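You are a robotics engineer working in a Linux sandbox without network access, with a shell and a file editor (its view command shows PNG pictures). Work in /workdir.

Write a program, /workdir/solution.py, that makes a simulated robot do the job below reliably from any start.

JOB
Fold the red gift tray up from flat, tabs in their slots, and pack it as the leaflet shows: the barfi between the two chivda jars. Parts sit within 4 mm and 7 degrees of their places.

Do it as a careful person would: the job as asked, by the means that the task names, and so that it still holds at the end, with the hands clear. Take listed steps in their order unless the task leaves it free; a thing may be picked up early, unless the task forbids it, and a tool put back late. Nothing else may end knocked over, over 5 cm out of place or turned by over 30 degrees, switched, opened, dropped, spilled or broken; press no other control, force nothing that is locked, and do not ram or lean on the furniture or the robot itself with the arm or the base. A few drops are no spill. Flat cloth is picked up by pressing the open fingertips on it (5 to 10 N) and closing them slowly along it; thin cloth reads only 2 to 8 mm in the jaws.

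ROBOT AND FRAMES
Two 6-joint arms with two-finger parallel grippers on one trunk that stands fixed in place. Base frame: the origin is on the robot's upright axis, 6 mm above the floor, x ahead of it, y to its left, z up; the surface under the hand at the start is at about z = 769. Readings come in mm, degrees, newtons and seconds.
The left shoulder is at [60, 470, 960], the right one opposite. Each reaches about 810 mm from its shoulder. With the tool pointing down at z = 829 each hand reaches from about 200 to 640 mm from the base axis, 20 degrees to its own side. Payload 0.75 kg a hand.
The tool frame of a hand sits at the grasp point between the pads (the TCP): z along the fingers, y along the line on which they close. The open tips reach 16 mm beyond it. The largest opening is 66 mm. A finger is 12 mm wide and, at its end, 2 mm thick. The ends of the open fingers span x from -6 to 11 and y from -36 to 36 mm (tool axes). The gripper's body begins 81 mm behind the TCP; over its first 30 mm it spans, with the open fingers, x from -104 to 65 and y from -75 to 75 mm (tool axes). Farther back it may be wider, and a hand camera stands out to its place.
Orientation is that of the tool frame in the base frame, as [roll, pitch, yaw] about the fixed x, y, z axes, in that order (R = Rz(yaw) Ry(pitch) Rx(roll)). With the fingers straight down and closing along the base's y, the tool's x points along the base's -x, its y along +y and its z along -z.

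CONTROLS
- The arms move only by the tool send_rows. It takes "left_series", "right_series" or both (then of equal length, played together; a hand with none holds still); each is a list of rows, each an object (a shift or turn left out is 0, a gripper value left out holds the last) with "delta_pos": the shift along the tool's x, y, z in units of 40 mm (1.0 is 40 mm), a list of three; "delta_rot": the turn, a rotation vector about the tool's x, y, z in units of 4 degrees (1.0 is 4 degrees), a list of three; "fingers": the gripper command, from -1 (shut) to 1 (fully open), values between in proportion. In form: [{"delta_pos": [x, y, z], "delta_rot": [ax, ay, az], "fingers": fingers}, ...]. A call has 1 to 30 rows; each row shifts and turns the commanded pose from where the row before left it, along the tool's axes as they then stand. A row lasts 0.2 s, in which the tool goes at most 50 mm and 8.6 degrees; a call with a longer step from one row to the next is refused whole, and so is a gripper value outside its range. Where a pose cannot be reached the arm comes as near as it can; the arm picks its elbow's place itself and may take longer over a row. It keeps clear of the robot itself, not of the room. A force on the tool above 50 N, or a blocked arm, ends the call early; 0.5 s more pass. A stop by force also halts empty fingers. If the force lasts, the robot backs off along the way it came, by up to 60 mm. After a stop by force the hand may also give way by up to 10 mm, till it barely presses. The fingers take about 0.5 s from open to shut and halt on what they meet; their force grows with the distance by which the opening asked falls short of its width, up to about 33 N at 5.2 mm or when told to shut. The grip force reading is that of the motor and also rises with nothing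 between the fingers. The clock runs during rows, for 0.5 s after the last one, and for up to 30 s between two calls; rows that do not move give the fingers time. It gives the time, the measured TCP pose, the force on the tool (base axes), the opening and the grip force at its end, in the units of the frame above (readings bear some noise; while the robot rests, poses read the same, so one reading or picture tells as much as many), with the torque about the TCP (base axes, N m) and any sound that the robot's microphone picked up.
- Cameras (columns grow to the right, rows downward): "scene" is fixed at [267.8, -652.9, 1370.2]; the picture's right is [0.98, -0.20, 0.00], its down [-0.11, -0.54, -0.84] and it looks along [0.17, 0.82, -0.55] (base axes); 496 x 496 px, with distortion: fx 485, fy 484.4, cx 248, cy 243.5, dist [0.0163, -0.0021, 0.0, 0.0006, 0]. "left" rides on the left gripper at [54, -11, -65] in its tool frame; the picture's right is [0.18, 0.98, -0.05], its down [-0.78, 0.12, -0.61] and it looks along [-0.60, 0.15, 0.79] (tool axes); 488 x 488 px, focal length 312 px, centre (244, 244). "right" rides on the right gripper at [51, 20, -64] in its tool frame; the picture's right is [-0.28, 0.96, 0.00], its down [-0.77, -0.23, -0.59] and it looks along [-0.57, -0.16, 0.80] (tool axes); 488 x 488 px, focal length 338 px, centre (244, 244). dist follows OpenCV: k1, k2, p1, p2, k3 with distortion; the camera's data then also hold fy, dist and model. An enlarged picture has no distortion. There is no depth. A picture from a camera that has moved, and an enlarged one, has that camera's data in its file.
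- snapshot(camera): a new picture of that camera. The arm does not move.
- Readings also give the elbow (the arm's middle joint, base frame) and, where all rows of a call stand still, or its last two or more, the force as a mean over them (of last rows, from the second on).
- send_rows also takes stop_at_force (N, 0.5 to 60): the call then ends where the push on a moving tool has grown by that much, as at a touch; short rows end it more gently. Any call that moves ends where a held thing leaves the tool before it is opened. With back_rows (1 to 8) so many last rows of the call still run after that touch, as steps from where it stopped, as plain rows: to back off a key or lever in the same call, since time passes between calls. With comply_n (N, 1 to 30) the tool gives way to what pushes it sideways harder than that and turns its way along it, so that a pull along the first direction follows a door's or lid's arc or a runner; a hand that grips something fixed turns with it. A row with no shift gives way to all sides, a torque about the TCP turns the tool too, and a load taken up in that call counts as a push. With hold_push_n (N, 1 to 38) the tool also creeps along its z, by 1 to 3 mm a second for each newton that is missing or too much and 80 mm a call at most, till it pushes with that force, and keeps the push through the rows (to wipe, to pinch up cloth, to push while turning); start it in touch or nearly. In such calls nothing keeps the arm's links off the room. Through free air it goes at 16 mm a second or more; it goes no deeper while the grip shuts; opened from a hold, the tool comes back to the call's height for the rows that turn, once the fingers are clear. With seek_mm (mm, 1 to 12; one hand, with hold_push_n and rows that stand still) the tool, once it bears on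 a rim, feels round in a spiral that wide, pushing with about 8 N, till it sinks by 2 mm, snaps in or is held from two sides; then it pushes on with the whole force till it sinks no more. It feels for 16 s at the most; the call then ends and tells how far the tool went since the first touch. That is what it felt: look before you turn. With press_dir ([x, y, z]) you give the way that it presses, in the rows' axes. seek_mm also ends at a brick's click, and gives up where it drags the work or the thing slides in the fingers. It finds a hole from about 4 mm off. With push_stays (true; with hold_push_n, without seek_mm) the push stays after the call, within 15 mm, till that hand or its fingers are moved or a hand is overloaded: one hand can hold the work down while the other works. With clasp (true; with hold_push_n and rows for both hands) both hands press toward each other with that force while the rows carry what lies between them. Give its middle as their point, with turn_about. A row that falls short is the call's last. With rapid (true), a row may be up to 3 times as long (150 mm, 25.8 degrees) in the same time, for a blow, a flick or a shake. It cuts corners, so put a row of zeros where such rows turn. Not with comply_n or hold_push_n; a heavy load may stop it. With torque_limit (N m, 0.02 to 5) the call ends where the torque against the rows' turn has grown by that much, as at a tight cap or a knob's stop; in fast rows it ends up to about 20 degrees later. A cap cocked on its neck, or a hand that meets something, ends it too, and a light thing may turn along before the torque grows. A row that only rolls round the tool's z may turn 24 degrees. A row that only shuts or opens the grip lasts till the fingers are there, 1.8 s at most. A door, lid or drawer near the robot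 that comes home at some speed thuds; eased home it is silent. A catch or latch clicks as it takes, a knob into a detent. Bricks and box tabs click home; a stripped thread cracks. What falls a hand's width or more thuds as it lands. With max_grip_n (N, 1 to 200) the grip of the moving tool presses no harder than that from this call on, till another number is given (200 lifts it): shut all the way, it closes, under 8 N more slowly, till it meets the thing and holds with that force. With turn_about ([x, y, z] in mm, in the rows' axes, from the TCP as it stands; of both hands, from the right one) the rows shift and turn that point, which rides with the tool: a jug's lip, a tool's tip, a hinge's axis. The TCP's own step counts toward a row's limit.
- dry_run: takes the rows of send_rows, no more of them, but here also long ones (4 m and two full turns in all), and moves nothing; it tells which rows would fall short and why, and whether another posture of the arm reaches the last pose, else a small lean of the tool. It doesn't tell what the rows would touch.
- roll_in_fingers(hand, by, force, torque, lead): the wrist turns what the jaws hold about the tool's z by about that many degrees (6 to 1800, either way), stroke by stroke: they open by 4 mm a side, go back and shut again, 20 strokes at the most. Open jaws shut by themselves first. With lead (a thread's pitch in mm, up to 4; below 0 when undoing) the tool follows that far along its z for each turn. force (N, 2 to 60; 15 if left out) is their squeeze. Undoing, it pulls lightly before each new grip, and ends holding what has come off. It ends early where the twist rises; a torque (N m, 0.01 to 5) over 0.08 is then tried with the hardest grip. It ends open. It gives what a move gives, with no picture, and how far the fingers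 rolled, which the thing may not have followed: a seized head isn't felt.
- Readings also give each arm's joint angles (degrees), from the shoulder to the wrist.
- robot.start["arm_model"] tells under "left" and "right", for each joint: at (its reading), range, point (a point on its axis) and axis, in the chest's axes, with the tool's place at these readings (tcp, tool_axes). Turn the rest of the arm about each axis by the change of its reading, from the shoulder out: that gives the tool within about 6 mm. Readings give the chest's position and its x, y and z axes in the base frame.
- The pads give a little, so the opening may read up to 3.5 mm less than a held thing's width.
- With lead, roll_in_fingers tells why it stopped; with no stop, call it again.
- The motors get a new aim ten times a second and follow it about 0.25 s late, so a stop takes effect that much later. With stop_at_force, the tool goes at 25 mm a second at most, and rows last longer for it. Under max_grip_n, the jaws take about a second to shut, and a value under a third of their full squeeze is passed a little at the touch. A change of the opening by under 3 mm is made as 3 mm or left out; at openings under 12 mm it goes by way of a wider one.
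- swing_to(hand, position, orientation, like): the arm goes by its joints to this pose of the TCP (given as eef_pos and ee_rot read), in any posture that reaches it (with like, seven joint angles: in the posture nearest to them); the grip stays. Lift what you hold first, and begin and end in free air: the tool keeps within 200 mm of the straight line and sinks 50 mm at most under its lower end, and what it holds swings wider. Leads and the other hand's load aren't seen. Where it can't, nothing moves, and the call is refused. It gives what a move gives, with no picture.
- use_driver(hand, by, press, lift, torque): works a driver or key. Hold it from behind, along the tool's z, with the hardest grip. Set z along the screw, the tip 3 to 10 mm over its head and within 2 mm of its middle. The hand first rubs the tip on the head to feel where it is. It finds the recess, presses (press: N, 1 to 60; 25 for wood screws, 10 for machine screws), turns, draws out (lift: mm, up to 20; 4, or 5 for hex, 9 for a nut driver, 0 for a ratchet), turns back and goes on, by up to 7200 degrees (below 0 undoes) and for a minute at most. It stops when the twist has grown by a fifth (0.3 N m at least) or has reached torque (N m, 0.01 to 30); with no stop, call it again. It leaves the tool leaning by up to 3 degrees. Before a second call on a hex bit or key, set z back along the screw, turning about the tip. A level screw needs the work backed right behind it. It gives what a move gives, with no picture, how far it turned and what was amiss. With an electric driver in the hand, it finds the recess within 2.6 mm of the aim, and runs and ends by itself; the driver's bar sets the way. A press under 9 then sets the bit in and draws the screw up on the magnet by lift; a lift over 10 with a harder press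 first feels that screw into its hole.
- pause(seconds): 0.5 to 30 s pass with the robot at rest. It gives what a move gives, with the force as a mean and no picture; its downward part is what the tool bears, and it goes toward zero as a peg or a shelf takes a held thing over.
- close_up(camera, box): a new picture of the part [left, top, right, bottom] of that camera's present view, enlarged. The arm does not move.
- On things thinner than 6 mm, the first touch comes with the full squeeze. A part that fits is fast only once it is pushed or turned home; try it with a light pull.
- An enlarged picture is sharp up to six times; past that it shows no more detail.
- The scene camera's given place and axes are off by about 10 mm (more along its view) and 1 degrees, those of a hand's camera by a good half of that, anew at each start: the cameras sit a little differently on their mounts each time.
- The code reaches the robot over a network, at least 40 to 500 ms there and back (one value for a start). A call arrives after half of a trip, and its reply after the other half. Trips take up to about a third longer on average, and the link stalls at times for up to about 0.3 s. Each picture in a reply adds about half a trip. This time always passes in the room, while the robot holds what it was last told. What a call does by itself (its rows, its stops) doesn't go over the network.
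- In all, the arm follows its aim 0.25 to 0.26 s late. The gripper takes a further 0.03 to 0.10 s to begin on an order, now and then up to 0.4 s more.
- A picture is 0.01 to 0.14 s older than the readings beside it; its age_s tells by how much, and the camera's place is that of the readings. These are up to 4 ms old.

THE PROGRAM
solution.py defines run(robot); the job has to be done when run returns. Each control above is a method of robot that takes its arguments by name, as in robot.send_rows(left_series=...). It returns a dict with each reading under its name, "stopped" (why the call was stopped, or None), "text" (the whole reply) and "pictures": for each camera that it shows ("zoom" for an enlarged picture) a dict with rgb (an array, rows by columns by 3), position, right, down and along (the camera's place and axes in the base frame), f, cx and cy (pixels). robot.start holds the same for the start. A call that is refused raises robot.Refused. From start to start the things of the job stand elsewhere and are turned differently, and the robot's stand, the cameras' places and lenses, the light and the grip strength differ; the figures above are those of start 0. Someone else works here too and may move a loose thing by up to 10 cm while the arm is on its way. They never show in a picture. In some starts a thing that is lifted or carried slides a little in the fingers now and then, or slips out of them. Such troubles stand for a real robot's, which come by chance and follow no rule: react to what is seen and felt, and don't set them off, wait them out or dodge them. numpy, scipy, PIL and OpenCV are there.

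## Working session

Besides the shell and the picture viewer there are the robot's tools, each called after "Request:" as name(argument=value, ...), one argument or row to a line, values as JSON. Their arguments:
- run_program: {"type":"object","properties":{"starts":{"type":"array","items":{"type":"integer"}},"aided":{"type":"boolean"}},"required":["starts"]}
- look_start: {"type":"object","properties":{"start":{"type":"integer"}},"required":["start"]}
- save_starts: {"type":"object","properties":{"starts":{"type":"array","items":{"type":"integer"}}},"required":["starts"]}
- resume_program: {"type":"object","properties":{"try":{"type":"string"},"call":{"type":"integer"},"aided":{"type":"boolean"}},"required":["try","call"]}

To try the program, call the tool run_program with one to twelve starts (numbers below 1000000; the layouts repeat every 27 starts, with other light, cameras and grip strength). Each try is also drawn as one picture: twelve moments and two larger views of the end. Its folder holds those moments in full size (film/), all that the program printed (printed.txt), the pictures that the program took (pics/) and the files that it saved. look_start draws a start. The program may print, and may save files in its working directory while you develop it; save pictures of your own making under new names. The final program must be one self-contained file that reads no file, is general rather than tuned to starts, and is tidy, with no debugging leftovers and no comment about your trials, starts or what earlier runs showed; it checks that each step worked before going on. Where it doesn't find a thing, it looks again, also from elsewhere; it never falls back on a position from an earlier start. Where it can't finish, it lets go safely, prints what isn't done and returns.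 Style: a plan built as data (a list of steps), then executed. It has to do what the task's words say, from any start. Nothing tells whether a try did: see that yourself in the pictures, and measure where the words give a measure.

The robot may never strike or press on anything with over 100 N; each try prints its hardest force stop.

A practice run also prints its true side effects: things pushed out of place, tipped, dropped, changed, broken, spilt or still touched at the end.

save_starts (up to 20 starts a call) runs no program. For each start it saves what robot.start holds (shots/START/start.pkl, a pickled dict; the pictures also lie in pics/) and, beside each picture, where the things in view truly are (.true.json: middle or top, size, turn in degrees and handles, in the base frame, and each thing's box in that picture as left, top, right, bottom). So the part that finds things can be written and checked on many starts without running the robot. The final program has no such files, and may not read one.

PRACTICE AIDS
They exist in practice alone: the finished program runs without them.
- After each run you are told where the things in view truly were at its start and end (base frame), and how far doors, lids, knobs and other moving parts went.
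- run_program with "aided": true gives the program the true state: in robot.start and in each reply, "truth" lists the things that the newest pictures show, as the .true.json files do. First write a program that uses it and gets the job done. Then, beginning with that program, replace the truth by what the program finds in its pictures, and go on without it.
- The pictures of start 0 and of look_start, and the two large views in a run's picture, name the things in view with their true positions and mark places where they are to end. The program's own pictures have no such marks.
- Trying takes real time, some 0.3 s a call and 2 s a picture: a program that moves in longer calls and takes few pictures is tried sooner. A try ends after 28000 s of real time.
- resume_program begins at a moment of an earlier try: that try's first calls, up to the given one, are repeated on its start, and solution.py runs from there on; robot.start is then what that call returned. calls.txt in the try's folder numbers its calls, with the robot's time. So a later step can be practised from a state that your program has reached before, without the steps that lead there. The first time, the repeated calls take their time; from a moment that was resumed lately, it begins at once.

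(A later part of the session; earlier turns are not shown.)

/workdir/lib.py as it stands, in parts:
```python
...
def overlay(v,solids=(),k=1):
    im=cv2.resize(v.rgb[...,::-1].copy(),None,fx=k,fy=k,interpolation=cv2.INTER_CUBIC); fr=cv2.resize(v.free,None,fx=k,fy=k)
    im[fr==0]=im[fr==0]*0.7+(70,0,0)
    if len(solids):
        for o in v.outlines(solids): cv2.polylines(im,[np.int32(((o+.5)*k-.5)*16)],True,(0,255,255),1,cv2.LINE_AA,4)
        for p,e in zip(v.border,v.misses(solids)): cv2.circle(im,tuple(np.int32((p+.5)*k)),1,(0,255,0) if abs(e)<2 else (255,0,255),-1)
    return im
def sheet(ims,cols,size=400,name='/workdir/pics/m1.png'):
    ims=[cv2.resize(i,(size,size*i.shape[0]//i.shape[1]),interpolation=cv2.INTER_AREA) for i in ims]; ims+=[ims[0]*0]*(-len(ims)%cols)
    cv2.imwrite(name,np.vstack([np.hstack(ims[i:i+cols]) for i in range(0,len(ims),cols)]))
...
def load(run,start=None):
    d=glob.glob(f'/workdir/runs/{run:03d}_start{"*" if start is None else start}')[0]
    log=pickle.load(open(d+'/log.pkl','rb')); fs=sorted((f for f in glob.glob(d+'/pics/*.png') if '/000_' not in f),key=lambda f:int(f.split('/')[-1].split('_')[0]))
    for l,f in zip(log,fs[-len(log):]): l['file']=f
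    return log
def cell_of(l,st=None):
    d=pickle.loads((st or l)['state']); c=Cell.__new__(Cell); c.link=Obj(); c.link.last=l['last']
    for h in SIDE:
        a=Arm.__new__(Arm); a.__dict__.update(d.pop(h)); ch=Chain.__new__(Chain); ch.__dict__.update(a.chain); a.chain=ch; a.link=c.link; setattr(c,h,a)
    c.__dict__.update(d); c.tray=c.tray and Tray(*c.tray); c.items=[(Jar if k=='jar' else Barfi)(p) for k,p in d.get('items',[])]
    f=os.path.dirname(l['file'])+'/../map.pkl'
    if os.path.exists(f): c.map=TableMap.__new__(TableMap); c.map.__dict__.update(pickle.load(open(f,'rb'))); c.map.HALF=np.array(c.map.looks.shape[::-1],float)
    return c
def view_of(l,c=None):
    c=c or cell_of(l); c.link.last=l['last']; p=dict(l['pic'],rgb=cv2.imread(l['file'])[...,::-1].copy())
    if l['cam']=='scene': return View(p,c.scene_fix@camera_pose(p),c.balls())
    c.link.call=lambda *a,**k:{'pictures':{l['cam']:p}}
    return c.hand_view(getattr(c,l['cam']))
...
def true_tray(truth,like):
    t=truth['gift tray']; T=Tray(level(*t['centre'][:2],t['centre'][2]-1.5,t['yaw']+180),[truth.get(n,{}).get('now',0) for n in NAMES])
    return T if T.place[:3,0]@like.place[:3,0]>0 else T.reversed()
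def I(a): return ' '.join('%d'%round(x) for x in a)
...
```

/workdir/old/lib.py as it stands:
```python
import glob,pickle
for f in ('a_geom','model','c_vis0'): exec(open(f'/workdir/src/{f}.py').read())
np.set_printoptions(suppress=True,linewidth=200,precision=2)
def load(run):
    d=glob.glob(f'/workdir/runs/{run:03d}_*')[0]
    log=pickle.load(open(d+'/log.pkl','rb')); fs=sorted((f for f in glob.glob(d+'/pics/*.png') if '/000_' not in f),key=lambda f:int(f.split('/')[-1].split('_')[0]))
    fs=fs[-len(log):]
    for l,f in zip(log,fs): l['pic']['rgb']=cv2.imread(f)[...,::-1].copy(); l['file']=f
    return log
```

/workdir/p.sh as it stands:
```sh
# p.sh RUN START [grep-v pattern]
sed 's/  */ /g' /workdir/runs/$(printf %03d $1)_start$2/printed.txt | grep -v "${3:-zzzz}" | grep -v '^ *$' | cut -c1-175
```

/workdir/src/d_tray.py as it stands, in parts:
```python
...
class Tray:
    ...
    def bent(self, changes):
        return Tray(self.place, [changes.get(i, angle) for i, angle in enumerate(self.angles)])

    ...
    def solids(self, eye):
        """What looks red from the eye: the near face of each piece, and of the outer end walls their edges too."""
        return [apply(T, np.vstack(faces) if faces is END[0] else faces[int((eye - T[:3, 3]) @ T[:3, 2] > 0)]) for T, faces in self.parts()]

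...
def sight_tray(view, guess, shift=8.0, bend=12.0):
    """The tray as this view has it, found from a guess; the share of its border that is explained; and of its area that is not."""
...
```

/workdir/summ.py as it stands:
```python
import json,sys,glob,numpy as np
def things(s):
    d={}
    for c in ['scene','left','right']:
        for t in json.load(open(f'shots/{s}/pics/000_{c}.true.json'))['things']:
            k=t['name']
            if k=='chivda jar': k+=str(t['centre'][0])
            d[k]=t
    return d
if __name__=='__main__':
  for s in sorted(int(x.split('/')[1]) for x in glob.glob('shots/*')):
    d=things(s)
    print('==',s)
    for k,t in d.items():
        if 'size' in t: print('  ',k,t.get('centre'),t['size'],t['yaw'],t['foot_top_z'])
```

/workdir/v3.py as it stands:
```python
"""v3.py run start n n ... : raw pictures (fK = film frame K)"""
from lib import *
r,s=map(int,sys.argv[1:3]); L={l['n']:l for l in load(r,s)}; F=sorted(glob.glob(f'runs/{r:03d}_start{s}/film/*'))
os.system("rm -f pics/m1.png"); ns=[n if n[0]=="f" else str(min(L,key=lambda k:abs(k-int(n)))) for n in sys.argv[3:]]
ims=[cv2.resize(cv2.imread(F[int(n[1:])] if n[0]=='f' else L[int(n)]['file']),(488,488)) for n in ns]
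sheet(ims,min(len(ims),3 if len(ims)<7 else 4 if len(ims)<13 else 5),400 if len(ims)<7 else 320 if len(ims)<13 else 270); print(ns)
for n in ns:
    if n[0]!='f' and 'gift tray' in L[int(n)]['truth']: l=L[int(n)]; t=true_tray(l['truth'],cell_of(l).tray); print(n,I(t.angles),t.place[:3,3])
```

```bash
cd /workdir && cat > t40.py <<'E'
from lib import *
L=load(101,59); 
ims=[]
for n in (341,351,361):
    l=min(L,key=lambda l:abs(l['n']-n)); c=cell_of(l); v=view_of(l,c); t=true_tray(l['truth'],c.tray)
    print(l['n'],I(c.tray.angles),'|',I(t.angles))
    for g in (c.tray,c.tray.bent({3:-7})):
        tr,e,m=sight_tray(v,g); print('  ',I(tr.angles),e,m)
        ims.append(overlay(v,tr.solids(v.camera[:3,3]),2))
sheet(ims[2:],2,700)
E
python3 t40.py
```

```text
341 81 90 80 -7 90 90 -2 0 18 90 90 90 | 90 89 71 -6 90 90 0 0 13 90 94 86
   89 90 81 -7 90 90 -1 0 17 90 90 90 0.975609756097561 0.0198632062213061
   89 90 81 -7 90 90 -1 0 17 90 90 90 0.975609756097561 0.0198632062213061
351 89 81 81 80 90 90 -1 0 17 90 90 90 | 90 89 71 74 90 90 0 0 13 90 94 86
   90 81 83 87 90 90 -1 0 16 90 90 90 0.8021978021978022 0.039280185758513934
   90 89 83 11 90 90 -1 0 17 90 90 90 0.8901098901098901 0.022058823529411766
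361 90 81 84 80 90 90 -1 0 16 90 90 90 | 90 89 71 87 90 90 0 0 13 90 94 86
   90 81 82 89 90 90 -1 0 16 90 90 90 0.8131868131868132 0.04056539839287443
   90 89 83 14 90 90 -1 0 16 90 90 90 0.9065934065934066 0.02178332849259367
```

View /workdir/pics/m1.png

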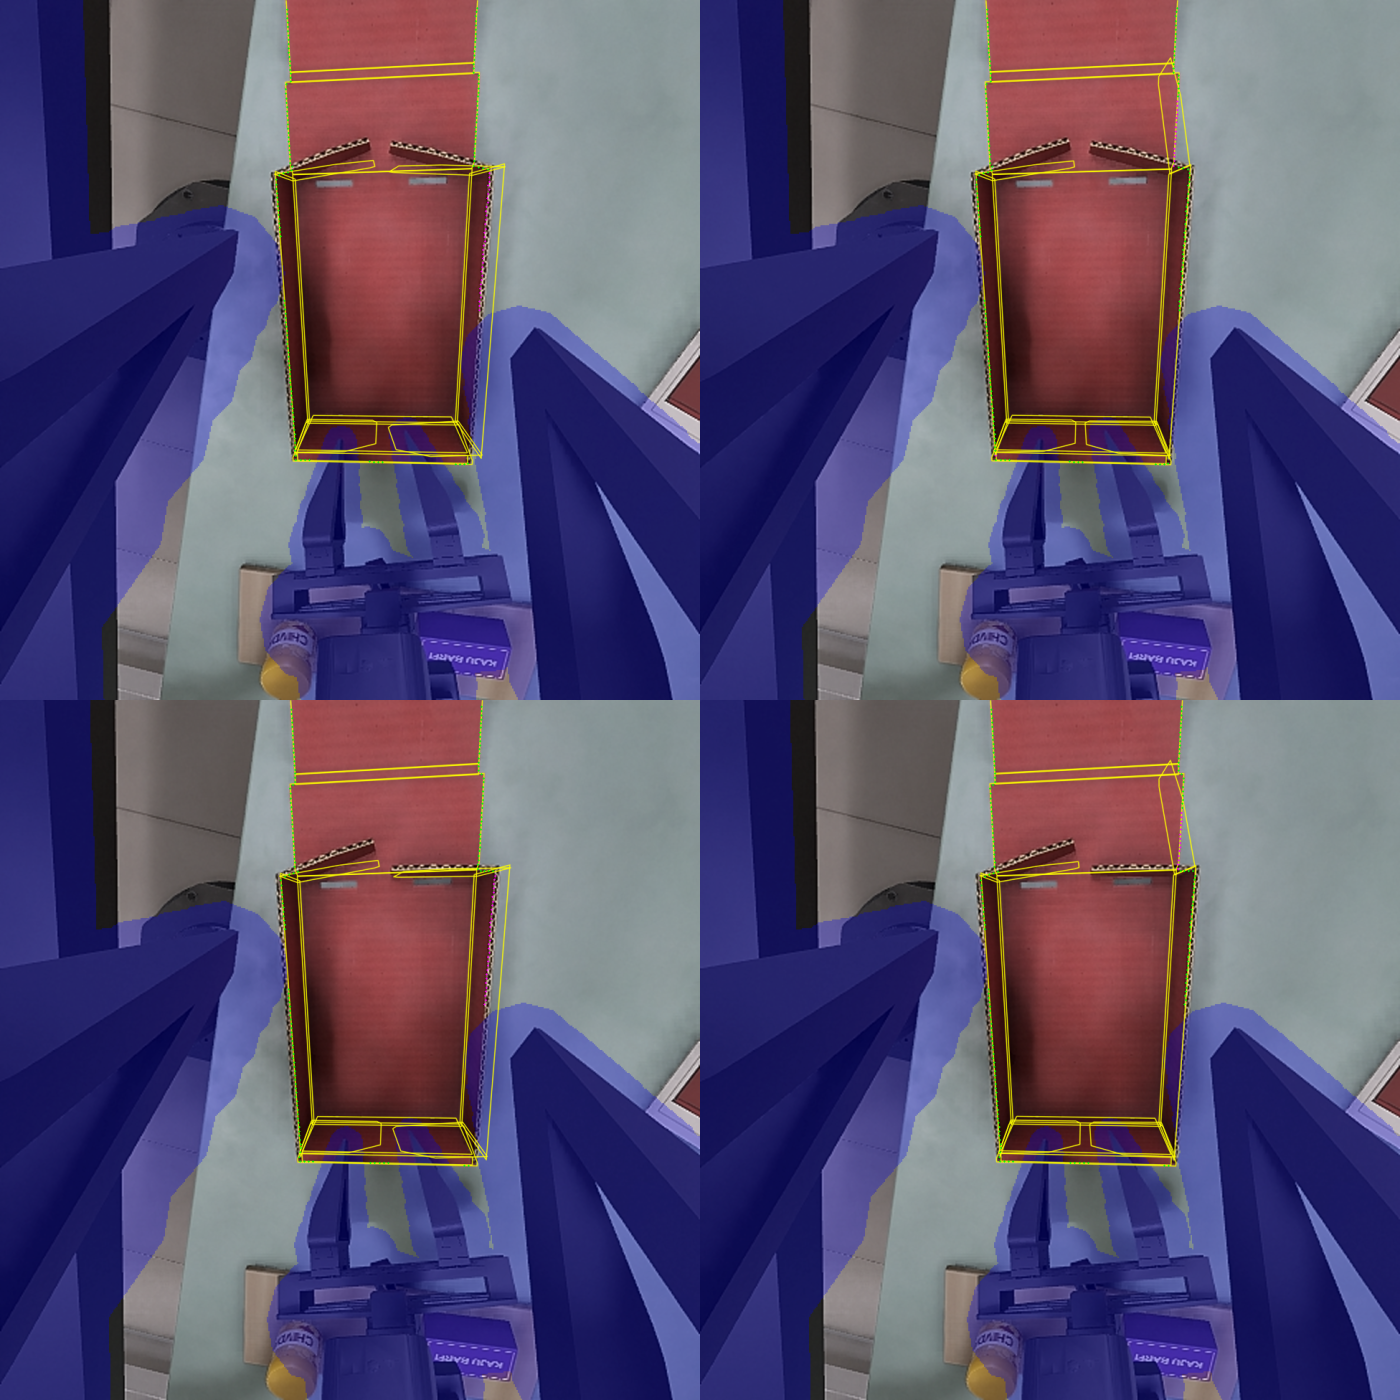

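```bash
cd /workdir && head -c 600 runs/101_start59/calls.txt; echo; sed -n '343,352p' runs/101_start59/calls.txt | cut -c1-300; cat src/dev.py; cat src/b_arm.py
```

```text
1 1.6 s swing_to
2 3.2 s swing_to
3 5.7 s swing_to
4 6.1 s snapshot
5 7.0 s close_up
6 9.0 s swing_to
7 11.3 s swing_to
8 11.7 s snapshot
9 14.5 s swing_to
10 14.9 s snapshot
11 19.5 s swing_to
12 19.8 s snapshot
13 24.6 s swing_to
14 25.0 s snapshot
15 29.8 s swing_to
16 30.2 s snapshot
17 33.0 s swing_to
18 33.4 s snapshot
19 36.0 s swing_to
20 36.4 s snapshot
21 39.2 s swing_to
22 39.6 s snapshot
23 42.8 s swing_to
24 43.2 s snapshot
25 45.3 s swing_to
26 45.7 s snapshot
27 47.6 s swing_to
28 47.9 s snapshot
29 51.0 s swing_to
30 53.1 s swing_to
31 55.1 s swing_to
32 57.3 s swing_to
33 57.7
343 744.5 s send_rows
344 748.1 s send_rows
345 755.0 s send_rows
346 757.1 s send_rows
347 758.8 s send_rows
348 760.5 s send_rows
349 762.2 s send_rows
350 764.6 s swing_to
351 765.0 s snapshot
352 767.9 s swing_to


# ---- development harness
import pickle
np.set_printoptions(suppress=True,linewidth=200,precision=2)
LOG=[]; TRUTH={}; CELL=[]
def _note(r):
    if 'truth' in r and any(t['name']=='chivda jar' for t in r['truth']): TRUTH['jars']={'all':[t for t in r['truth'] if t['name']=='chivda jar']}
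    for t in r.get('truth',[]): TRUTH[t['name'].replace('gift tray ','')]=t
_call=Link.call
def _logged(s,control,**kw):
    r=_call(s,control,**kw); _note(r); s.n=getattr(s,'n',0)+1
    if r.get('stopped'): print('  STOPPED',r['stopped'])
    if r.get('heard'): print('  HEARD',r['heard'])
    if control in('snapshot','close_up'):
        p=list(r['pictures'].values())[0]
        LOG.append(dict(n=s.n,cam=kw['camera'],pic={k:v for k,v in p.items() if k!='rgb'},last={k:v for k,v in s.last.items() if k not in('pictures','text','truth')},truth=dict(TRUTH),state=state(CELL[0]) if CELL else None))
    return r
Link.call=_logged
def state(c):
    d={k:v for k,v in c.__dict__.items() if k not in('link','left','right','scene_picture','tray','map','last_view','placings')}
    d['items']=[(i.name,i.place) for i in c.items]
    d['tray']=c.tray and (c.tray.place,c.tray.angles)
    for a in (c.left,c.right): d[a.hand]={k:v for k,v in a.__dict__.items() if k not in('link','chain')}; d[a.hand]['chain']=dict(a.chain.__dict__)
    return pickle.dumps(d)
def finish():
    pickle.dump(LOG,open('log.pkl','wb')); pickle.dump(CELL[0].scene_picture,open('scene.pkl','wb')); pickle.dump({k:v for k,v in CELL[0].map.__dict__.items() if k!='grid'},open('map.pkl','wb')); print(' '*2500)

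NAMES=['front wall','back wall','left front ear','left back ear','right front ear','right back ear']+[a+b for a in('left ','right ') for b in('outer wall','wall top','inner wall')]
def true_tray(truth,like):
    t=truth['gift tray']; T=Tray(level(*t['centre'][:2],t['centre'][2]-1.5,t['yaw']+180),[truth.get(n,{}).get('now',0) for n in NAMES])
    return T if T.place[:3,0]@like.place[:3,0]>0 else T.reversed()
def I(a): return ' '.join('%d'%round(x) for x in a)
def F1(a): return ' '.join('%.1f'%x for x in a)
def tell(c,tag=''):
    s='#%d t%.0f %s at %s | %s | ex %s'%(c.link.n,c.link.last['time_s'],tag,I([*c.tray.place[:2,3],heading(c.tray.place[:3,0])]),I(c.tray.angles),I(100*np.ravel(getattr(c,'explained',0))))
    if 'gift tray' in TRUTH:
        T=true_tray(TRUTH,c.tray)
        if not hasattr(c,'W'): c.W=c.tray.place@inv(T.place)
        D=inv(c.W@T.place)@c.tray.place; s+=' || err %s | %s'%(F1([*D[:3,3],heading(D[:3,0])]),I(T.angles))
    print(s)
def show(c,a,tag=''):
    W=inv(c.tray.place)
    print('   #%d'%c.link.n,a.hand[0],tag,'tips',F1(apply(W,a.tip(-1))),'/',F1(apply(W,a.tip(1))),'err',F1(W[:3,:3]@(a.now()-a.aim)[:3,3]),'F',I(W[:3,:3]@a.reading('force')),'w',a.opening(),a.reading('finger_force'))
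_look=look
def look(c,a,*o,**k):
    c.explained=[]
    try: _look(c,a,*o,**k)
    finally: tell(c,'look')
_go=Arm.go; VERB=[1]; WATCH=['settle','set_down','let_go']
def _shown(a,*p,**k):
    try: return _go(a,*p,**k)
    finally:
        import sys
        f=sys._getframe(1)
        if VERB[0] or f.f_code.co_name in WATCH: show(CELL[0],a,f.f_code.co_name)
Arm.go=_shown
RESUME=None
def begin(robot):
    if not RESUME:
        c=Cell(robot); CELL.append(c); return c
    import base64,zlib
    st,last,truth,n,sp,m=pickle.loads(zlib.decompress(base64.b85decode(RESUME))); TRUTH.update(truth)
    d=pickle.loads(st); c=Cell.__new__(Cell); c.link=Link(robot); c.link.last=last; c.link.n=n
    for h in SIDE:
        a=Arm.__new__(Arm); a.parked=None; a.may_slide=False; a.__dict__.update(d.pop(h)); ch=Chain.__new__(Chain); ch.__dict__.update(a.chain); a.chain=ch; a.link=c.link; c.link.arms.append(a); a.may_slide=False; setattr(c,h,a)
    c.calibrated=True; c.failed_grasps=[]; c.placings=[]; c.__dict__.update(d); c.tray=Tray(*c.tray); c.items=[(Jar if k=='jar' else Barfi)(p) for k,p in d.get('items',[])]; c.scene_picture=sp; c.map=TableMap(); c.map.edges,c.map.looks,c.map.top=[np.pad(a,[((n-k)//2,)*2 for n,k in zip(c.map.top.shape,a.shape)]) for a in (m['edges'],m['looks'],m.get('top',np.uint8(m['looks']>0)))]; c.map.finish(m['blank']); CELL.append(c); return c
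def run(robot):
    c=begin(robot)
    try: trial(c)
    except Exception as e:
        import traceback; print("FAIL",repr(e),[(f.name,f.lineno) for f in traceback.extract_tb(e.__traceback__)][1:])
    finish()
def where():
    import sys,traceback; print('   at #%d'%CELL[0].link.n,[(f.name,f.lineno) for f in traceback.extract_tb(sys.exc_info()[2]) if f.name[0] not in '_<'][1:])
PEEK=[1]
def peek(c):
    if PEEK[0]: c.scene_view(apply(c.tray.place,[(200,80,0),(200,-80,130),(0,80,130),(0,-80,0)]))
    if PEEK[0] and TRUTH: T=true_tray(TRUTH,c.tray); print('   #%d peek'%c.link.n,I(T.angles),F1((inv(c.tray.place)@c.W@T.place)[:3,3]))

_notice=notice
def notice(c,v):
    DEBUG.clear(); seen=_notice(c,v); out=[]
    for it in seen:
        P=inv(c.tray.place)@it.place; ins=c.tray.holds(it.place[:3,3])
        s=it.name[0]+(' in '+F1(P[:2,3]) if ins else ' '+I([*it.place[:2,3],P[2,3]]))+(' y%.1f'%(heading((P if ins else it.place)[:3,0])%180) if it.name=='barfi' else '')
        tr=TRUTH.get('jars',{}).get('all',[]) if it.name=='jar' else [TRUTH[k] for k in('barfi pack',) if k in TRUTH]
        if tr and 'gift tray' in TRUTH:
            T=true_tray(TRUTH,c.tray); e=min((P[:2,3]-apply(inv(T.place),t['centre'])[:2] for t in tr),key=np.linalg.norm); s+=' (e %s)'%F1(e)
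        out.append(s)
    print('#%d t%.0f seen'%(c.link.n,c.link.last['time_s']),' | '.join(out),'||',' '.join('%d%s'%(100*d[0],'-jb'[int(d[1])]) for d in DEBUG))
    return seen
def brief(c,tag):
    import io
    a=c.left; W=inv(c.tray.place)
    if not TRUTH: return show(c,a,tag)
    c.scene_view(apply(c.tray.place,[(200,80,0),(200,-80,130),(0,80,130),(0,-80,0)]))
    T=true_tray(TRUTH,c.tray)
    print('#%d'%c.link.n,tag,'|',I(T.angles[6:9]),'(',I(T.angles[:4]),') | tips',F1(apply(W,a.tip(-1))),'/',F1(apply(W,a.tip(1))),'F',I(W[:3,:3]@a.reading('force')),'w',a.opening(),a.reading('finger_force'),'tray',I((inv(c.tray.place)@c.W@T.place)[:3,3]))


# ---------------------------------------------------------------- the arms

OPEN = 66.0
PLATE_EDGE, PLATE_TOP = 205.0, 835.0  # bounds of the plate on which the arms stand
# Balls that cover a gripper's body, in the tool's axes.
HAND = np.array([(0, -52, -100, 30), (0, 0, -100, 30), (0, 52, -100, 30), (0, 0, -135, 42), (0, 0, -175, 42), (0, 0, -215, 42),
                 (-78, 0, -105, 35), (-45, 0, -130, 25)], float)
GIVE = np.array([0.7, 0.18, 0.2, 2.0, 0.8, 5.0])  # degrees that each joint yields to one N m
# A joint rests off its command by: its load, a constant, its friction, and friction that grows with the load.
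LAG = np.array([[0, 0, 0.3, 0], [0.14, 0, 0.25, 0.065], [0.15, 0, 0.55, 0], [1.3, 0, 0.25, 0], [0, 0, 0.3, 0], [5, 0, 0.45, 0]])
LAG_DOUBT = np.array([[0.01, 0.1, 0.3, 0.01], [0.1, 0.1, 0.2, 0.04], [0.1, 0.1, 0.3, 0.04], [0.6, 0.1, 0.3, 0.2], [0.5, 0.1, 0.3, 0.2], [2, 0.1, 0.4, 0.5]])


class Trouble(Exception):
    """A step did not go as it should."""


class Refusal(Trouble):
    """A move is not possible, and was not begun."""


class Link:
    """Calls the robot, and keeps its newest readings and the count of clicks heard."""

    def __init__(self, robot):
        self.robot, self.last, self.clicks, self.arms = robot, robot.start, 0, []

    def call(self, control, **arguments):
        try:
            reply = getattr(self.robot, control)(**arguments)
        except self.robot.Refused as why:
            raise Refusal(f"{control} was refused: {why}") from None
        if "left_eef_pos" in reply:
            self.last = reply
        self.clicks += str(reply.get("heard")).count("click")
        return reply


class Arm:
    """Moves a hand through true poses: it makes up for the joints' offsets, sag and friction.

    A waypoint is a pose, or a tuple of pose, opening and, if wanted, the force to press with."""

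    def __init__(self, link, hand):
        self.link, self.hand, self.chain = link, hand, Chain(link.last, hand)
        self.given_mount = inv(self.read()) @ camera_pose(link.last["pictures"][hand])
        self.errors = np.zeros(15)  # of the six joints, the camera's place and turn, and the place of the arm's foot
        self.lag, self.rests = LAG.copy(), []
        self.sent = self.aim = self.read()
        self.way, self.push, self.bias = np.zeros(6), np.zeros(3), np.zeros(3)
        self.width, self.parked, self.may_slide = self.opening(), None, False
        link.arms.append(self)

    def reading(self, name):
        return self.link.last[f"{self.hand}_{name}"]

    def read(self):
        return pose(Rotation.from_euler("xyz", self.reading("ee_rot"), degrees=True).as_matrix(), self.reading("eef_pos"))

    def joints(self):
        return np.array(self.reading("joint angles"))[self.chain.used]

    def opening(self):
        return self.reading("grip_width")

    def true(self, read, q, errors):
        return pose(None, errors[12:15]) @ self.chain.forward(q + errors[:6])[0] @ inv(self.chain.forward(q)[0]) @ read

    def now(self):
        return self.true(self.read(), self.joints(), self.errors)

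    def mount(self):
        return self.given_mount @ small(self.errors[6:12])

    def sight(self):
        """The direction, in the tool's axes, in which the camera looks out between the fingertips."""
        tips = apply(inv(self.mount()), (3, 0, 16))
        return self.mount()[:3, :3] @ unit((tips[0] / tips[2], -0.17, 1))

    def tip(self, finger=0):
        return apply(self.now(), (3, finger * self.opening() / 2, 16))

    def solve(self, T, near=None):
        """The true joint angles for a true pose, or None."""
        q = self.chain.solve(pose(None, -self.errors[12:]) @ T, near)
        return q if q is not None and np.all(q > self.chain.range[:, 0]) and np.all(q < self.chain.range[:, 1]) else None

    def stretch(self, T):
        return self.chain.stretch(pose(None, -self.errors[12:]) @ T)

    def reaches(self, *path, stretch=0.98):
        """Whether the arm can go through these poses with room in every joint, and without its wrist coming straight."""
        room, last = 6 + (0.98 - stretch) * 100, None
        for T in path:
            hand = np.vstack([apply(T, HAND[:, :3]) - HAND[:, 3:], apply(T, [(0, 0, -10), (25, 0, -60)]) - 45])[:, ::2]
            free = np.all(np.any(hand > (PLATE_EDGE + 3 * room - 18, PLATE_TOP + 10), axis=1))
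            q = self.solve(T, last) if free and 1.2 - stretch < self.stretch(T) < stretch else None
            if q is None or np.any(q < self.chain.range[:, 0] + room) or np.any(q > self.chain.range[:, 1] - room):
                return False
            if last is not None:
                bends = np.linalg.norm(np.linspace(last[4] * ray(last[3]), q[4] * ray(q[3]), 6), axis=1)
                if bends.min() < room + 3 or abs(q[5] - last[5]) > 150 or q[4] * last[4] < 0:
                    return False
            last = q
        return True

    def swing_to_first(self, poses):
        """Swing to the first of these poses to which there is a way, and tell whether there was one."""
        for T in poses:
            if self.reaches(T, stretch=0.96):
                with contextlib.suppress(Refusal):
                    self.swing(T)
                    return True
        return False

    def balls(self, T, width):
        """Centres and radii of balls that cover the hand and the arm with the tool at T."""
        fingers = [(1, s * (width / 2 + 0.22 * d), 16 - d, 7 + 0.2 * d) for s in (-1, 1) for d in (4, 12, 21, 31, 43, 57, 73)]
        hand = np.vstack([fingers, HAND, (*self.mount()[:3, 3], 15)])
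        centres, radii, q = apply(T, hand[:, :3]), hand[:, 3], self.solve(T)
        if q is None:
            return centres, radii
        p = self.chain.forward(q)[1] + self.errors[12:]
        return np.vstack([centres, np.linspace(p[1], p[2], 7), np.linspace(p[2], p[4], 7)]), np.r_[radii, np.full(14, 50)]

    def lowest(self, T):
        centres, radii = self.balls(T, OPEN)
        return (centres[:, 2] - radii)[centres[:, 0] > PLATE_EDGE].min(initial=T[2, 3])

    def leaning(self, point, lean, roll=0.0, aside=0.0):
        """Tool axes with the fingers down, tipped away from the shoulder by lean and to its left by aside."""
        return turn(Z, heading(point - self.chain.shoulder)) @ turn(X, aside) @ turn(Y, -lean) @ facing(-Z, Y) @ turn(Z, roll)

    def _terms(self, weight):
        return np.column_stack([weight, np.ones(6), -self.way, -self.way * np.abs(weight)])

    def _command(self, q, push):
        weight, lever = self.chain.loads(q)
        return q - self.errors[:6] - (self.lag * self._terms(weight)).sum(1) + GIVE * (lever @ push)

    def _solve(self, T, near=None):
        q = self.solve(pose(None, self.bias) @ T, near)
        if q is None:
            raise Refusal(f"the {self.hand} hand does not reach there")
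        return q

    def _learn(self, command, moved):
        """Refit the lag of the joints with where they have now come to rest in free air."""
        self.rests.append((self._terms(self.chain.loads(command)[0]) * moved[:, None], self.joints() - command))
        for j in range(6):
            A, b = np.array([r[0][j] for r in self.rests]), np.array([r[1][j] for r in self.rests])
            self.lag[j] = LAG[j] + np.linalg.solve(A.T @ A + np.diag((0.1 / LAG_DOUBT[j]) ** 2), A.T @ np.clip(b - A @ LAG[j], -2, 2))

    def swing(self, T):
        """Go to a pose by the joints, through free air. A parked arm turns before it reaches out, so as not to sweep the table."""
        if self.parked is self.aim:
            self._turn(self.aim, toward=T)
        self._swing(T)

    def park(self, T):
        self._turn(T, toward=self.now())
        self._swing(T)
        self.parked = self.aim

    def _turn(self, drawn_in, toward):
        """Take the posture of one pose in the direction of another, if their directions differ much."""
        q, other = self.solve(drawn_in), self.solve(toward)
        if other is not None and abs(other[0] - q[0]) > 20:
            with contextlib.suppress(Refusal):
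                self._swing(about(self.chain.shoulder, self.chain.axes[0], other[0] - q[0]) @ drawn_in)

    def _swing(self, T):
        self.bias, self.push = np.zeros(3), np.zeros(3)
        q = self._solve(T)
        change = q - self.joints() - self.errors[:6]
        self.way = np.sign(change)
        command = self._command(q, self.push)
        S = self.chain.forward(command)[0]
        reply = self.link.call("swing_to", hand=self.hand, position=S[:3, 3].tolist(), like=np.insert(command, 2, 0).tolist(),
                               orientation=Rotation.from_matrix(S[:3, :3]).as_euler("xyz", degrees=True).tolist())
        self.sent, self.aim = S, T
        self._check(reply)
        self._learn(command, np.abs(change) > 2)

    def go(self, *path, step=20.0, swivel=6.0, wait=0, grip=None):
        """Go straight through waypoints, by at most step mm and swivel degrees a row; grip limits the squeeze."""
        commands, sent, aim, width, push = [], self.sent, self.aim, self.width, self.push
        last = self.solve(pose(None, self.bias) @ aim, self.joints())
        for point in path:
            T, w, F = (*point, np.zeros(3))[:3] if isinstance(point, tuple) else (point, width, np.zeros(3))
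            shares = span(0, 1, 1 / max(1e-3, *np.divide(gap(aim, T), (step, swivel))))
            harder = (F - push) * shares[0] * (np.linalg.norm(F) > np.linalg.norm(push) + 5)
            for t in shares:
                q = self._solve(blend(aim, T, t), self.joints() if last is None else last)
                if last is not None:
                    self.way = np.clip(self.way + (q - last + GIVE * (self.chain.loads(q)[1] @ harder)) / 0.15, -1, 1)
                S = self.chain.forward(self._command(q, push + t * (F - push)))[0]
                fingers = {"fingers": float(np.clip(2 * (width + t * (w - width)) / OPEN - 1, -1, 1))}
                commands += [(blend(sent, S, part), fingers) for part in span(0, 1, 1 / max(1e-3, *np.divide(gap(sent, S), (48, 8.3))))]
                last, sent = q, S
            aim, width, push = T, w, np.asarray(F, float)
        self.aim, self.width, self.push = aim, width, push
        self._send(commands + [(sent, {})] * wait, {"max_grip_n": grip} if grip else {})

    def _send(self, commands, options):
        """Send commanded poses, each with its order to the fingers, as rows."""
        while commands:
            rows = []
            for S, fingers in commands[:30]:
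                D, self.sent = inv(self.sent) @ S, S
                shift, swivel = D[:3, 3] / 40, np.degrees(log_rot(D[:3, :3])) / 4
                rows.append({"delta_pos": shift.round(6).tolist(), "delta_rot": swivel.round(6).tolist(), **fingers})
            reply = self.link.call("send_rows", **{self.hand + "_series": rows}, **options)
            slip = self.may_slide and re.search(r"row (\d+).*held thing left", reply.get("stopped") or "")
            if slip:
                other, commands = self.link.arms[self.link.arms[0] is self], commands[min(int(slip[1]), len(commands)) - 1:]
                commands[:1] = self._back_to(*commands[0])
                other._send(other._back_to(other.sent, {}), {})
            else:
                commands = commands[30:]
                self._check(reply)

    def _halt(self):
        """The pose in which the hand was stopped. Unless it bears on something, it has sagged since."""
        return raised(self.read(), 0 if self.push[2] < -15 else np.clip(9 - self.reading("force")[2], 0, 9))

    def _back_to(self, S, fingers):
        """The commands that take up an earlier one again after a stop."""
        self.sent = self._halt()
        return [(blend(self.sent, S, t), fingers) for t in (0.35, 0.7, 1)]

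    @contextlib.contextmanager
    def sliding(self):
        """For work in which the fingers are meant to slide over the card, so that this is no reason to stop."""
        self.may_slide = True
        try:
            yield
        finally:
            self.may_slide = False

    def _check(self, reply):
        """After a shortfall this arm holds the pose that it has got to, and after a stop both do."""
        why = reply.get("stopped") or next((key for key in reply if "out of reach" in key), None)
        if why:
            for arm in self.link.arms if reply.get("stopped") else [self]:
                arm.sent, arm.aim, arm.width = arm._halt(), arm.now(), arm.opening()
                arm.bias, arm.push = np.zeros(3), np.zeros(3)
            raise Trouble(f"the {self.hand} hand was stopped: {why}")

    def trim(self):
        """Allow from here on for the error that the hand now has, in free air."""
        self.bias = self.bias + np.clip(self.aim[:3, 3] - self.now()[:3, 3], -6, 6) * (0.8, 0.8, 0.4)

    def lower(self, T):
        """Go down to T in short stages, and tell whether nothing was in the way."""
        first = self.aim
        for t in span(0, 1, 16 / (gap(first, T)[0] + 1)):
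            self.go(blend(first, T, t), step=8)
            if gap(self.now(), self.aim)[0] > 8 and self.now()[2, 3] > self.aim[2, 3] + 3:
                return False
        return True

    def settle(self, T):
        """Come to rest exactly at T. Friction eats small corrections, so each try is a new run-up from above and aside."""
        run_up = pose(None, 15 * Z + 6 * unit(np.cross(Z, T[:3, 3] - self.chain.shoulder))) @ T
        for allowed in np.linspace(0.8, 2, 7):
            self.go(run_up, run_up, run_up, T, step=6)
            error = np.clip((T - self.now())[:3, 3] * (1, 1, 0), -4, 4)
            if np.linalg.norm(error) < allowed:
                break
            self.bias = self.bias + 0.65 * error

    def grip(self, width, force=None, wait=2):
        self.go((self.aim, width, self.push), wait=wait, grip=force)

    def drawn_in(self, T):
        """The pose T, or the nearest one toward the shoulder if it is too far."""
        inward = unit((self.chain.shoulder - T[:3, 3]) * (1, 1, 0))
        return next((S for d in range(0, 300, 5) for S in [pose(None, d * inward) @ T] if self.stretch(S) < 0.98), T)

    def rise(self, by):
        self.go(*[self.drawn_in(raised(self.aim, part * by)) for part in (0.3, 0.6, 1)])
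```

```bash
cd /workdir && sh p.sh 101 66 'set_down\|settle\|let_go\|^ at\|glance' | sed -n '/turn to the other end/,/put the barfi/p' | cut -c1-170
```

```text
> turn to the other end
> bring the tray within reach
#314 t557 look at 457 183 102 | 89 89 -4 -4 90 90 0 0 1 90 90 90 | ex 99 2 || err 1.0 1.0 0.0 -0.2 | 88 90 -4 -4 90 90 0 0 0 90 94 86
> crease the inner wall
 pin -2.1 -1.2 3.2 64.4 0.7 -> -1.3 3.2 59.6 0.9 8.8
#327 t579 look at 460 181 103 | 89 89 -4 -4 90 90 -1 0 15 90 90 90 | ex 99 2 99 2 || err 0.2 1.8 0.0 -0.3 | 88 90 -4 -4 90 90 0 -1 12 90 94 86
> hold the tray down
> fold an ear in
#344 t608 look at 460 179 105 | 89 90 80 -5 90 90 0 0 13 90 90 90 | ex 99 2 97 2 || err 0.9 0.6 0.0 0.0 | 89 90 74 -4 90 90 0 -1 12 90 95 85
> fold an ear in
#354 t630 look at 459 179 104 | 90 90 80 75 90 90 0 0 12 90 90 90 | ex 99 1 95 1 || err 1.3 1.2 0.0 -0.3 | 89 90 74 74 90 90 0 -1 12 90 95 85
> stand the end flap up
#360 upright 45 | 90 1 36 ( 88 88 90 90 ) | tips 80.6 -1.6 105.0 / 82.2 -1.6 106.1 F 1 0 -4 w 1.9 33.2 tray -3 -3 1
#368 t663 look at 459 178 104 | 88 88 80 77 90 90 42 3 45 90 90 90 | ex 99 2 97 2 62 7 || err 0.9 0.5 0.0 -1.0 | 88 88 84 84 90 90 44 0 46 90 95 85
> hold the tray down
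> close the other end, tabs in their slots
#383 curled | 90 10 128 ( 88 88 90 90 ) | tips 65.0 2.8 36.5 / 101.4 2.8 32.1 F 7 5 4 w 36.7 1.7 tray -9 0 0
#388 doubled | 90 56 123 ( 88 88 90 90 ) | tips 91.6 5.1 18.1 / 101.6 5.1 16.7 F -1 5 0 w 10.0 33.3 tray -8 1 0
#391 climbed | 90 59 121 ( 88 88 90 90 ) | tips 96.4 -6.9 41.5 / 103.0 -50.5 82.9 F -16 -6 -3 w 60.5 0.7 tray 2 4 4
#398 seat 15 37 | 90 59 120 ( 88 88 90 90 ) | tips 102.7 -0.0 35.1 / 109.9 -45.7 65.9 F -10 1 38 w 55.6 11.4 tray 5 13 0
Trouble while trying to close the other end, tabs in their slots: the finger has missed the rim.
#412 t733 look at 396 189 122 | 89 88 82 79 90 90 50 35 75 90 90 90 | ex 99 2 99 2 99 2 99 4 99 2 99 2 88 10 || err 1.2 0.6 0.0 -1.1 | 88 88 86 86 90 90 51 33 74 90 94 85
> bring the tray within reach
#422 t754 look at 420 168 102 | 89 88 82 79 90 90 49 35 73 90 90 90 | ex 99 2 || err 1.3 0.3 0.0 -0.1 | 89 88 86 86 90 90 50 33 74 90 94 85
> hold the tray down
> close the other end, tabs in their slots
#437 curled | 89 42 99 ( 89 88 90 90 ) | tips 65.8 4.0 36.0 / 102.3 4.1 31.7 F 7 5 2 w 36.7 1.0 tray -9 0 0
#442 doubled | 90 57 122 ( 89 88 90 90 ) | tips 92.0 4.2 18.4 / 101.6 4.2 17.2 F -1 4 0 w 9.7 32.7 tray -8 1 0
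#445 climbed | 90 59 120 ( 89 88 90 90 ) | tips 95.1 -9.0 45.7 / 103.2 -52.3 87.1 F -11 -3 0 w 60.5 0.2 tray 3 4 8
#452 seat 15 37 | 90 60 120 ( 89 88 90 90 ) | tips 101.0 -0.8 35.2 / 108.1 -46.6 65.9 F -15 -4 36 w 55.6 10.7 tray 4 11 0
Trouble while trying to close the other end, tabs in their slots: the finger has missed the rim.
#466 t823 look at 373 175 115 | 90 87 82 79 90 90 53 4 53 90 90 90 | ex 86 5 86 5 86 5 99 2 98 2 86 5 80 12 || err 2.0 1.3 0.0 -0.1 | 89 87 86 85 90 90 51 34 74 90 94 85
> bring the tray within reach
#476 t842 look at 406 178 104 | 90 88 82 79 90 90 52 3 51 90 90 90 | ex 94 3 || err 2.0 0.6 0.0 -0.6 | 89 87 86 85 90 90 50 34 74 90 94 85
> hold the tray down
> close the other end, tabs in their slots
#491 curled | 87 42 99 ( 89 88 89 89 ) | tips 65.7 3.0 36.6 / 102.4 3.0 32.3 F 7 5 2 w 37.0 0.3 tray -10 0 0
#496 doubled | 90 57 122 ( 89 88 90 90 ) | tips 91.2 3.7 18.9 / 101.1 3.7 17.6 F -1 6 3 w 10.0 33.2 tray -9 2 0
#499 climbed | 90 59 120 ( 89 88 90 90 ) | tips 92.7 -13.0 45.5 / 105.7 -56.7 88.1 F -21 -10 3 w 62.4 8.5 tray -1 -2 11
 STOPPED stopped in row 8 (left hand): the arm was blocked (hand on something outside); the commanded pose is now the measured one
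Trouble while trying to close the other end, tabs in their slots: the left hand was stopped: stopped in row 8 (left hand): the arm was blocked (hand on something outside)
#514 t904 look at 405 169 92 | 89 88 80 82 90 90 50 35 72 90 90 90 | ex 98 2 98 2 98 2 95 4 95 3 98 2 73 14 || err 1.4 0.8 0.0 -0.4 | 89 88 86 86 90 90 51 34 74 90 94 85
> hold the tray down
> close the other end, tabs in their slots
#529 curled | 90 42 98 ( 89 88 90 90 ) | tips 68.7 1.0 35.6 / 105.5 1.3 31.6 F 6 1 4 w 37.0 3.4 tray -5 -1 0
#534 doubled | 90 58 122 ( 89 88 90 90 ) | tips 96.3 2.9 17.8 / 105.4 2.9 16.7 F 3 5 2 w 9.2 32.8 tray -4 -1 0
#537 climbed | 90 59 120 ( 89 88 90 90 ) | tips 98.4 -7.1 42.6 / 105.5 -50.5 83.8 F -14 -7 -2 w 60.2 0.6 tray 4 5 6
Trouble while trying to close the other end, tabs in their slots: the finger has missed the rim.
#551 t967 look at 373 166 109 | 90 88 82 82 90 90 49 35 75 90 90 90 | ex 99 1 99 1 99 1 99 2 99 1 99 1 79 10 || err 2.2 1.1 0.0 -0.7 | 89 88 86 86 90 90 50 34 74 90 95 85
> bring the tray within reach
#561 t986 look at 407 170 99 | 90 88 82 82 90 90 50 35 73 90 90 90 | ex 99 1 || err 1.6 1.0 0.0 -0.1 | 89 88 86 86 90 90 50 34 73 90 94 85
> hold the tray down
> close the other end, tabs in their slots
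#576 curled | 90 42 97 ( 89 88 90 90 ) | tips 67.9 1.9 36.9 / 104.7 2.1 32.7 F 8 5 4 w 37.0 1.8 tray -6 -1 0
#581 doubled | 90 58 122 ( 89 88 90 90 ) | tips 95.8 3.1 18.1 / 104.7 3.1 17.1 F -1 1 1 w 8.9 32.9 tray -6 -1 0
#584 climbed | 90 59 120 ( 89 88 90 90 ) | tips 97.7 -6.8 42.9 / 104.7 -50.8 84.2 F -13 -5 -2 w 60.8 0.7 tray 3 5 6
 HEARD click, click
#591 seat 15 37 | 90 95 85 ( 89 88 90 90 ) | tips 100.1 3.9 32.9 / 106.6 -42.1 62.6 F -17 -3 35 w 55.1 9.1 tray 4 11 0
#599 seat 6 42 | 90 95 86 ( 89 88 90 90 ) | tips 100.4 4.5 32.0 / 107.9 -42.3 62.5 F -8 -4 40 w 56.4 11.1 tray 3 13 0
#607 t1055 look at 392 165 107 | 89 89 90 90 90 90 90 90 90 90 90 90 | ex 82 5 98 2 99 2 || err 2.5 0.1 0.0 -1.1 | 89 89 90 90 90 90 90 94 86 90 95 85
> bring the tray within reach
#617 t1075 look at 393 240 106 | 90 90 90 90 90 90 90 90 90 90 90 90 | ex 99 2 || err 2.1 0.1 0.0 -0.6 | 89 89 90 90 90 90 90 94 86 90 95 85
> put the barfi in the middle
```

```bash
cd /workdir && python3 v3.py 101 66 383 388 391 398 445 499; sh p.sh 101 66 | sed -n '/stand the end flap up/,/turn to the other end/p' | head -12 | cut -c1-170; for r in runs/09[89]_* runs/101_*; do echo $r; sed 's/  */ /g' $r/printed.txt | grep 'climbed' | cut -c1-150; done
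```

```text
['383', '388', '391', '398', '445', '499']
383 88 88 90 90 90 90 90 10 128 90 95 85 [446.  159.  792.5]
388 88 88 90 90 90 90 90 56 123 90 95 85 [445.  160.  792.5]
391 88 88 90 90 90 90 90 59 121 90 95 85 [441.  162.  796.5]
398 88 88 90 90 90 90 90 59 120 89 95 85 [432.  163.  792.5]
445 89 88 90 90 90 90 90 59 120 90 95 85 [401.  154.  800.5]
499 89 88 90 90 90 90 90 59 120 90 95 85 [395.  162.  803.5]
> stand the end flap up
#253 upright 45 | 88 0 38 ( 74 74 89 89 ) | tips 84.6 0.0 104.6 / 86.1 0.0 105.7 F 1 -1 -4 w 1.9 33.0 tray -1 0 0
#258 t458 look at 488 217 82 | 75 74 80 73 0 -5 42 3 46 0 0 0 | ex 98 1 92 2 83 3 || err 0.9 0.1 0.0 -0.4 | 74 74 74 74 -4 -4 43 0 48 0 0 0
> close one end, tabs in their slots
#264 curled | 95 9 85 ( 74 74 107 107 ) | tips 55.7 -1.2 64.8 / 105.9 -1.1 45.6 F 6 3 5 w 53.7 0.9 tray -1 0 0
#275 doubled | 90 56 122 ( 83 83 90 90 ) | tips 98.1 -1.3 25.8 / 108.0 -1.4 24.3 F 1 5 3 w 10.0 26.0 tray -2 -1 0
#278 climbed | 90 59 120 ( 83 83 90 90 ) | tips 94.2 -2.7 39.5 / 100.3 -46.5 80.8 F -13 -6 -3 w 60.5 0.1 tray -1 -1 0
 HEARD click, click
#287 seat 15 47 | 90 95 85 ( 86 86 90 90 ) | tips 92.8 1.2 33.7 / 100.3 -45.1 65.0 F -13 -3 40 w 56.4 11.8 tray -1 -1 0
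#295 seat 6 42 | 90 95 85 ( 87 87 90 90 ) | tips 93.3 2.0 33.7 / 101.3 -44.2 65.0 F -8 -3 40 w 56.4 10.3 tray 0 0 0
#303 t532 look at 486 213 83 | 88 88 90 90 0 -5 90 90 90 0 0 0 | ex 97 2 98 2 96 2 || err 1.3 0.1 0.0 -0.1 | 87 87 90 90 -4 -4 90 95 85 0 0 0
> turn to the other end
runs/098_start45
#235 climbed | 90 59 121 ( 83 83 90 90 ) | tips 95.3 -0.1 38.8 / 102.3 -45.0 80.8 F -14 -4 -5 w 61.9 1.0 tray 0 1 0
#407 climbed | 90 57 121 ( 88 90 90 90 ) | tips 93.9 -12.3 42.6 / 101.5 -55.0 86.4 F -12 -10 -1 w 61.6 0.3 tray 1 -2 2
runs/098_start47
#242 climbed | 90 59 120 ( 83 83 90 90 ) | tips 96.1 -3.8 39.3 / 102.3 -46.9 79.6 F -12 -4 -4 w 59.3 0.9 tray 1 -1 0
#481 climbed | 90 57 121 ( 88 88 90 90 ) | tips 94.6 -16.1 48.9 / 102.3 -57.2 92.4 F -12 -14 2 w 60.3 0.2 tray 3 -5 7
runs/098_start48
#275 climbed | 90 59 120 ( 83 83 90 90 ) | tips 93.9 -1.4 37.3 / 99.8 -45.7 78.5 F -12 -6 -6 w 60.8 1.4 tray 0 -1 0
#422 climbed | 90 58 121 ( 88 88 90 90 ) | tips 96.4 -9.8 43.6 / 103.0 -52.2 86.5 F -11 -10 0 w 60.7 1.1 tray 4 3 4
runs/098_start49
#262 climbed | 90 59 120 ( 83 83 90 90 ) | tips 95.6 -5.8 41.4 / 101.7 -49.4 82.4 F -17 -5 -5 w 60.2 1.0 tray 1 -1 0
runs/098_start50
#248 climbed | 90 59 120 ( 83 83 90 90 ) | tips 94.7 -2.2 38.6 / 101.6 -45.8 79.6 F -16 -5 -6 w 60.2 1.9 tray -1 -1 0
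#360 climbed | 90 58 121 ( 88 88 90 90 ) | tips 97.4 -10.1 39.3 / 105.1 -54.2 81.9 F -15 -6 -4 w 61.8 1.5 tray 2 3 5
runs/098_start51
#250 climbed | 90 59 121 ( 83 83 90 90 ) | tips 95.2 -2.7 37.5 / 101.6 -47.1 79.1 F -14 -6 -6 w 61.2 1.4 tray 0 -2 0
#379 climbed | 90 59 121 ( 88 88 90 90 ) | tips 97.0 -12.6 45.8 / 108.5 -55.9 87.9 F -17 -9 -2 w 61.4 4.7 tray 5 -1 10
runs/099_start36
#292 climbed | 90 59 121 ( 83 83 90 90 ) | tips 94.0 -0.8 38.6 / 100.1 -45.4 79.9 F -14 -5 -4 w 61.1 1.1 tray -1 0 0
#466 climbed | 90 59 121 ( 88 88 90 90 ) | tips 95.9 -12.6 44.7 / 102.5 -54.5 87.2 F -13 -10 -1 w 60.1 1.0 tray 4 3 7
runs/099_start48
#260 climbed | 90 59 121 ( 83 83 90 90 ) | tips 93.3 -1.1 37.3 / 99.3 -46.0 79.4 F -13 -6 -5 w 61.9 1.6 tray -1 0 0
#394 climbed | 90 58 121 ( 88 88 90 90 ) | tips 95.7 -9.2 43.5 / 102.4 -52.4 86.9 F -10 -9 -2 w 61.6 1.3 tray 3 4 5
runs/099_start49
#259 climbed | 90 59 121 ( 83 83 90 90 ) | tips 94.3 -2.7 38.3 / 100.8 -47.2 79.9 F -18 -4 -6 w 61.3 1.9 tray 0 -1 0
#424 climbed | 90 57 122 ( 88 88 90 90 ) | tips 94.3 -12.3 41.8 / 102.8 -55.6 83.9 F -16 -5 -3 w 61.0 1.2 tray 1 -1 5
runs/099_start52
#342 climbed | 90 59 120 ( 83 83 90 90 ) | tips 95.1 -3.6 39.8 / 102.1 -47.4 80.9 F -16 -6 -6 w 60.5 1.0 tray 0 -2 0
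#475 climbed | 90 58 121 ( 88 88 90 90 ) | tips 96.7 -13.8 42.8 / 105.2 -57.0 86.3 F -12 -7 -3 w 61.9 1.3 tray 3 -1 6
runs/099_start53
#244 climbed | 90 59 120 ( 83 83 90 90 ) | tips 96.4 -3.7 38.6 / 102.7 -47.1 79.7 F -9 -5 -5 w 60.1 1.4 tray 0 -3 0
#377 climbed | 90 57 121 ( 88 88 90 90 ) | tips 96.2 -10.6 40.6 / 104.1 -53.6 82.5 F -13 -5 -3 w 60.5 0.1 tray 3 2 5
runs/099_start54
#244 climbed | 90 59 121 ( 83 83 90 90 ) | tips 92.7 -3.6 38.8 / 107.4 -48.2 81.8 F -22 -12 -3 w 63.6 11.3 tray -2 0 8
#284 climbed | 90 59 121 ( 83 83 90 90 ) | tips 95.0 -6.8 41.1 / 101.8 -50.2 83.7 F -13 -5 -4 w 61.2 0.6 tray -1 -1 0
#414 climbed | 90 57 121 ( 88 88 90 90 ) | tips 93.9 -8.8 45.9 / 100.9 -51.6 88.2 F -12 -12 0 w 60.6 1.3 tray 1 1 5
runs/101_start36
#283 climbed | 90 59 120 ( 83 83 90 90 ) | tips 94.1 -2.2 37.7 / 100.1 -46.5 79.3 F -14 -9 -4 w 61.1 1.1 tray -1 1 0
#441 climbed | 90 57 122 ( 88 88 90 90 ) | tips 95.3 -12.6 42.9 / 103.1 -55.8 84.8 F -18 -7 -4 w 60.7 0.8 tray 3 1 7
runs/101_start57
#264 climbed | 90 59 120 ( 83 83 90 90 ) | tips 94.9 -3.0 40.5 / 100.1 -46.6 81.5 F -14 -5 -5 w 60.1 0.0 tray -1 0 0
#382 climbed | 90 58 121 ( 88 88 90 90 ) | tips 97.7 -6.5 42.0 / 104.9 -50.5 84.5 F -11 -7 -3 w 61.6 0.8 tray 3 4 5
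runs/101_start59
#270 climbed | 90 59 120 ( 83 83 90 90 ) | tips 96.5 0.3 37.8 / 103.2 -43.6 79.2 F -10 -4 -6 w 60.7 1.4 tray 1 -1 0
runs/101_start61
#244 climbed | 90 59 120 ( 83 83 90 90 ) | tips 96.1 -1.7 38.5 / 102.3 -46.3 80.5 F -13 -3 -5 w 61.6 1.0 tray 0 0 0
#376 climbed | 90 59 121 ( 88 88 90 90 ) | tips 93.5 -14.1 42.5 / 99.8 -55.9 85.3 F -12 -11 -2 w 60.1 0.7 tray -1 -1 3
runs/101_start63
#300 climbed | 90 59 120 ( 83 83 90 90 ) | tips 93.9 -1.8 38.4 / 100.3 -46.5 80.0 F -13 -6 -4 w 61.4 1.6 tray -2 0 0
#473 climbed | 90 58 121 ( 88 89 90 90 ) | tips 96.3 -9.9 45.7 / 103.0 -51.8 87.7 F -12 -11 -2 w 59.7 0.7 tray 3 3 7
runs/101_start66
#278 climbed | 90 59 120 ( 83 83 90 90 ) | tips 94.2 -2.7 39.5 / 100.3 -46.5 80.8 F -13 -6 -3 w 60.5 0.1 tray -1 -1 0
#391 climbed | 90 59 121 ( 88 88 90 90 ) | tips 96.4 -6.9 41.5 / 103.0 -50.5 82.9 F -16 -6 -3 w 60.5 0.7 tray 2 4 4
#445 climbed | 90 59 120 ( 89 88 90 90 ) | tips 95.1 -9.0 45.7 / 103.2 -52.3 87.1 F -11 -3 0 w 60.5 0.2 tray 3 4 8
#499 climbed | 90 59 120 ( 89 88 90 90 ) | tips 92.7 -13.0 45.5 / 105.7 -56.7 88.1 F -21 -10 3 w 62.4 8.5 tray -1 -2 11
#537 climbed | 90 59 120 ( 89 88 90 90 ) | tips 98.4 -7.1 42.6 / 105.5 -50.5 83.8 F -14 -7 -2 w 60.2 0.6 tray 4 5 6
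#584 climbed | 90 59 120 ( 89 88 90 90 ) | tips 97.7 -6.8 42.9 / 104.7 -50.8 84.2 F -13 -5 -2 w 60.8 0.7 tray 3 5 6
```

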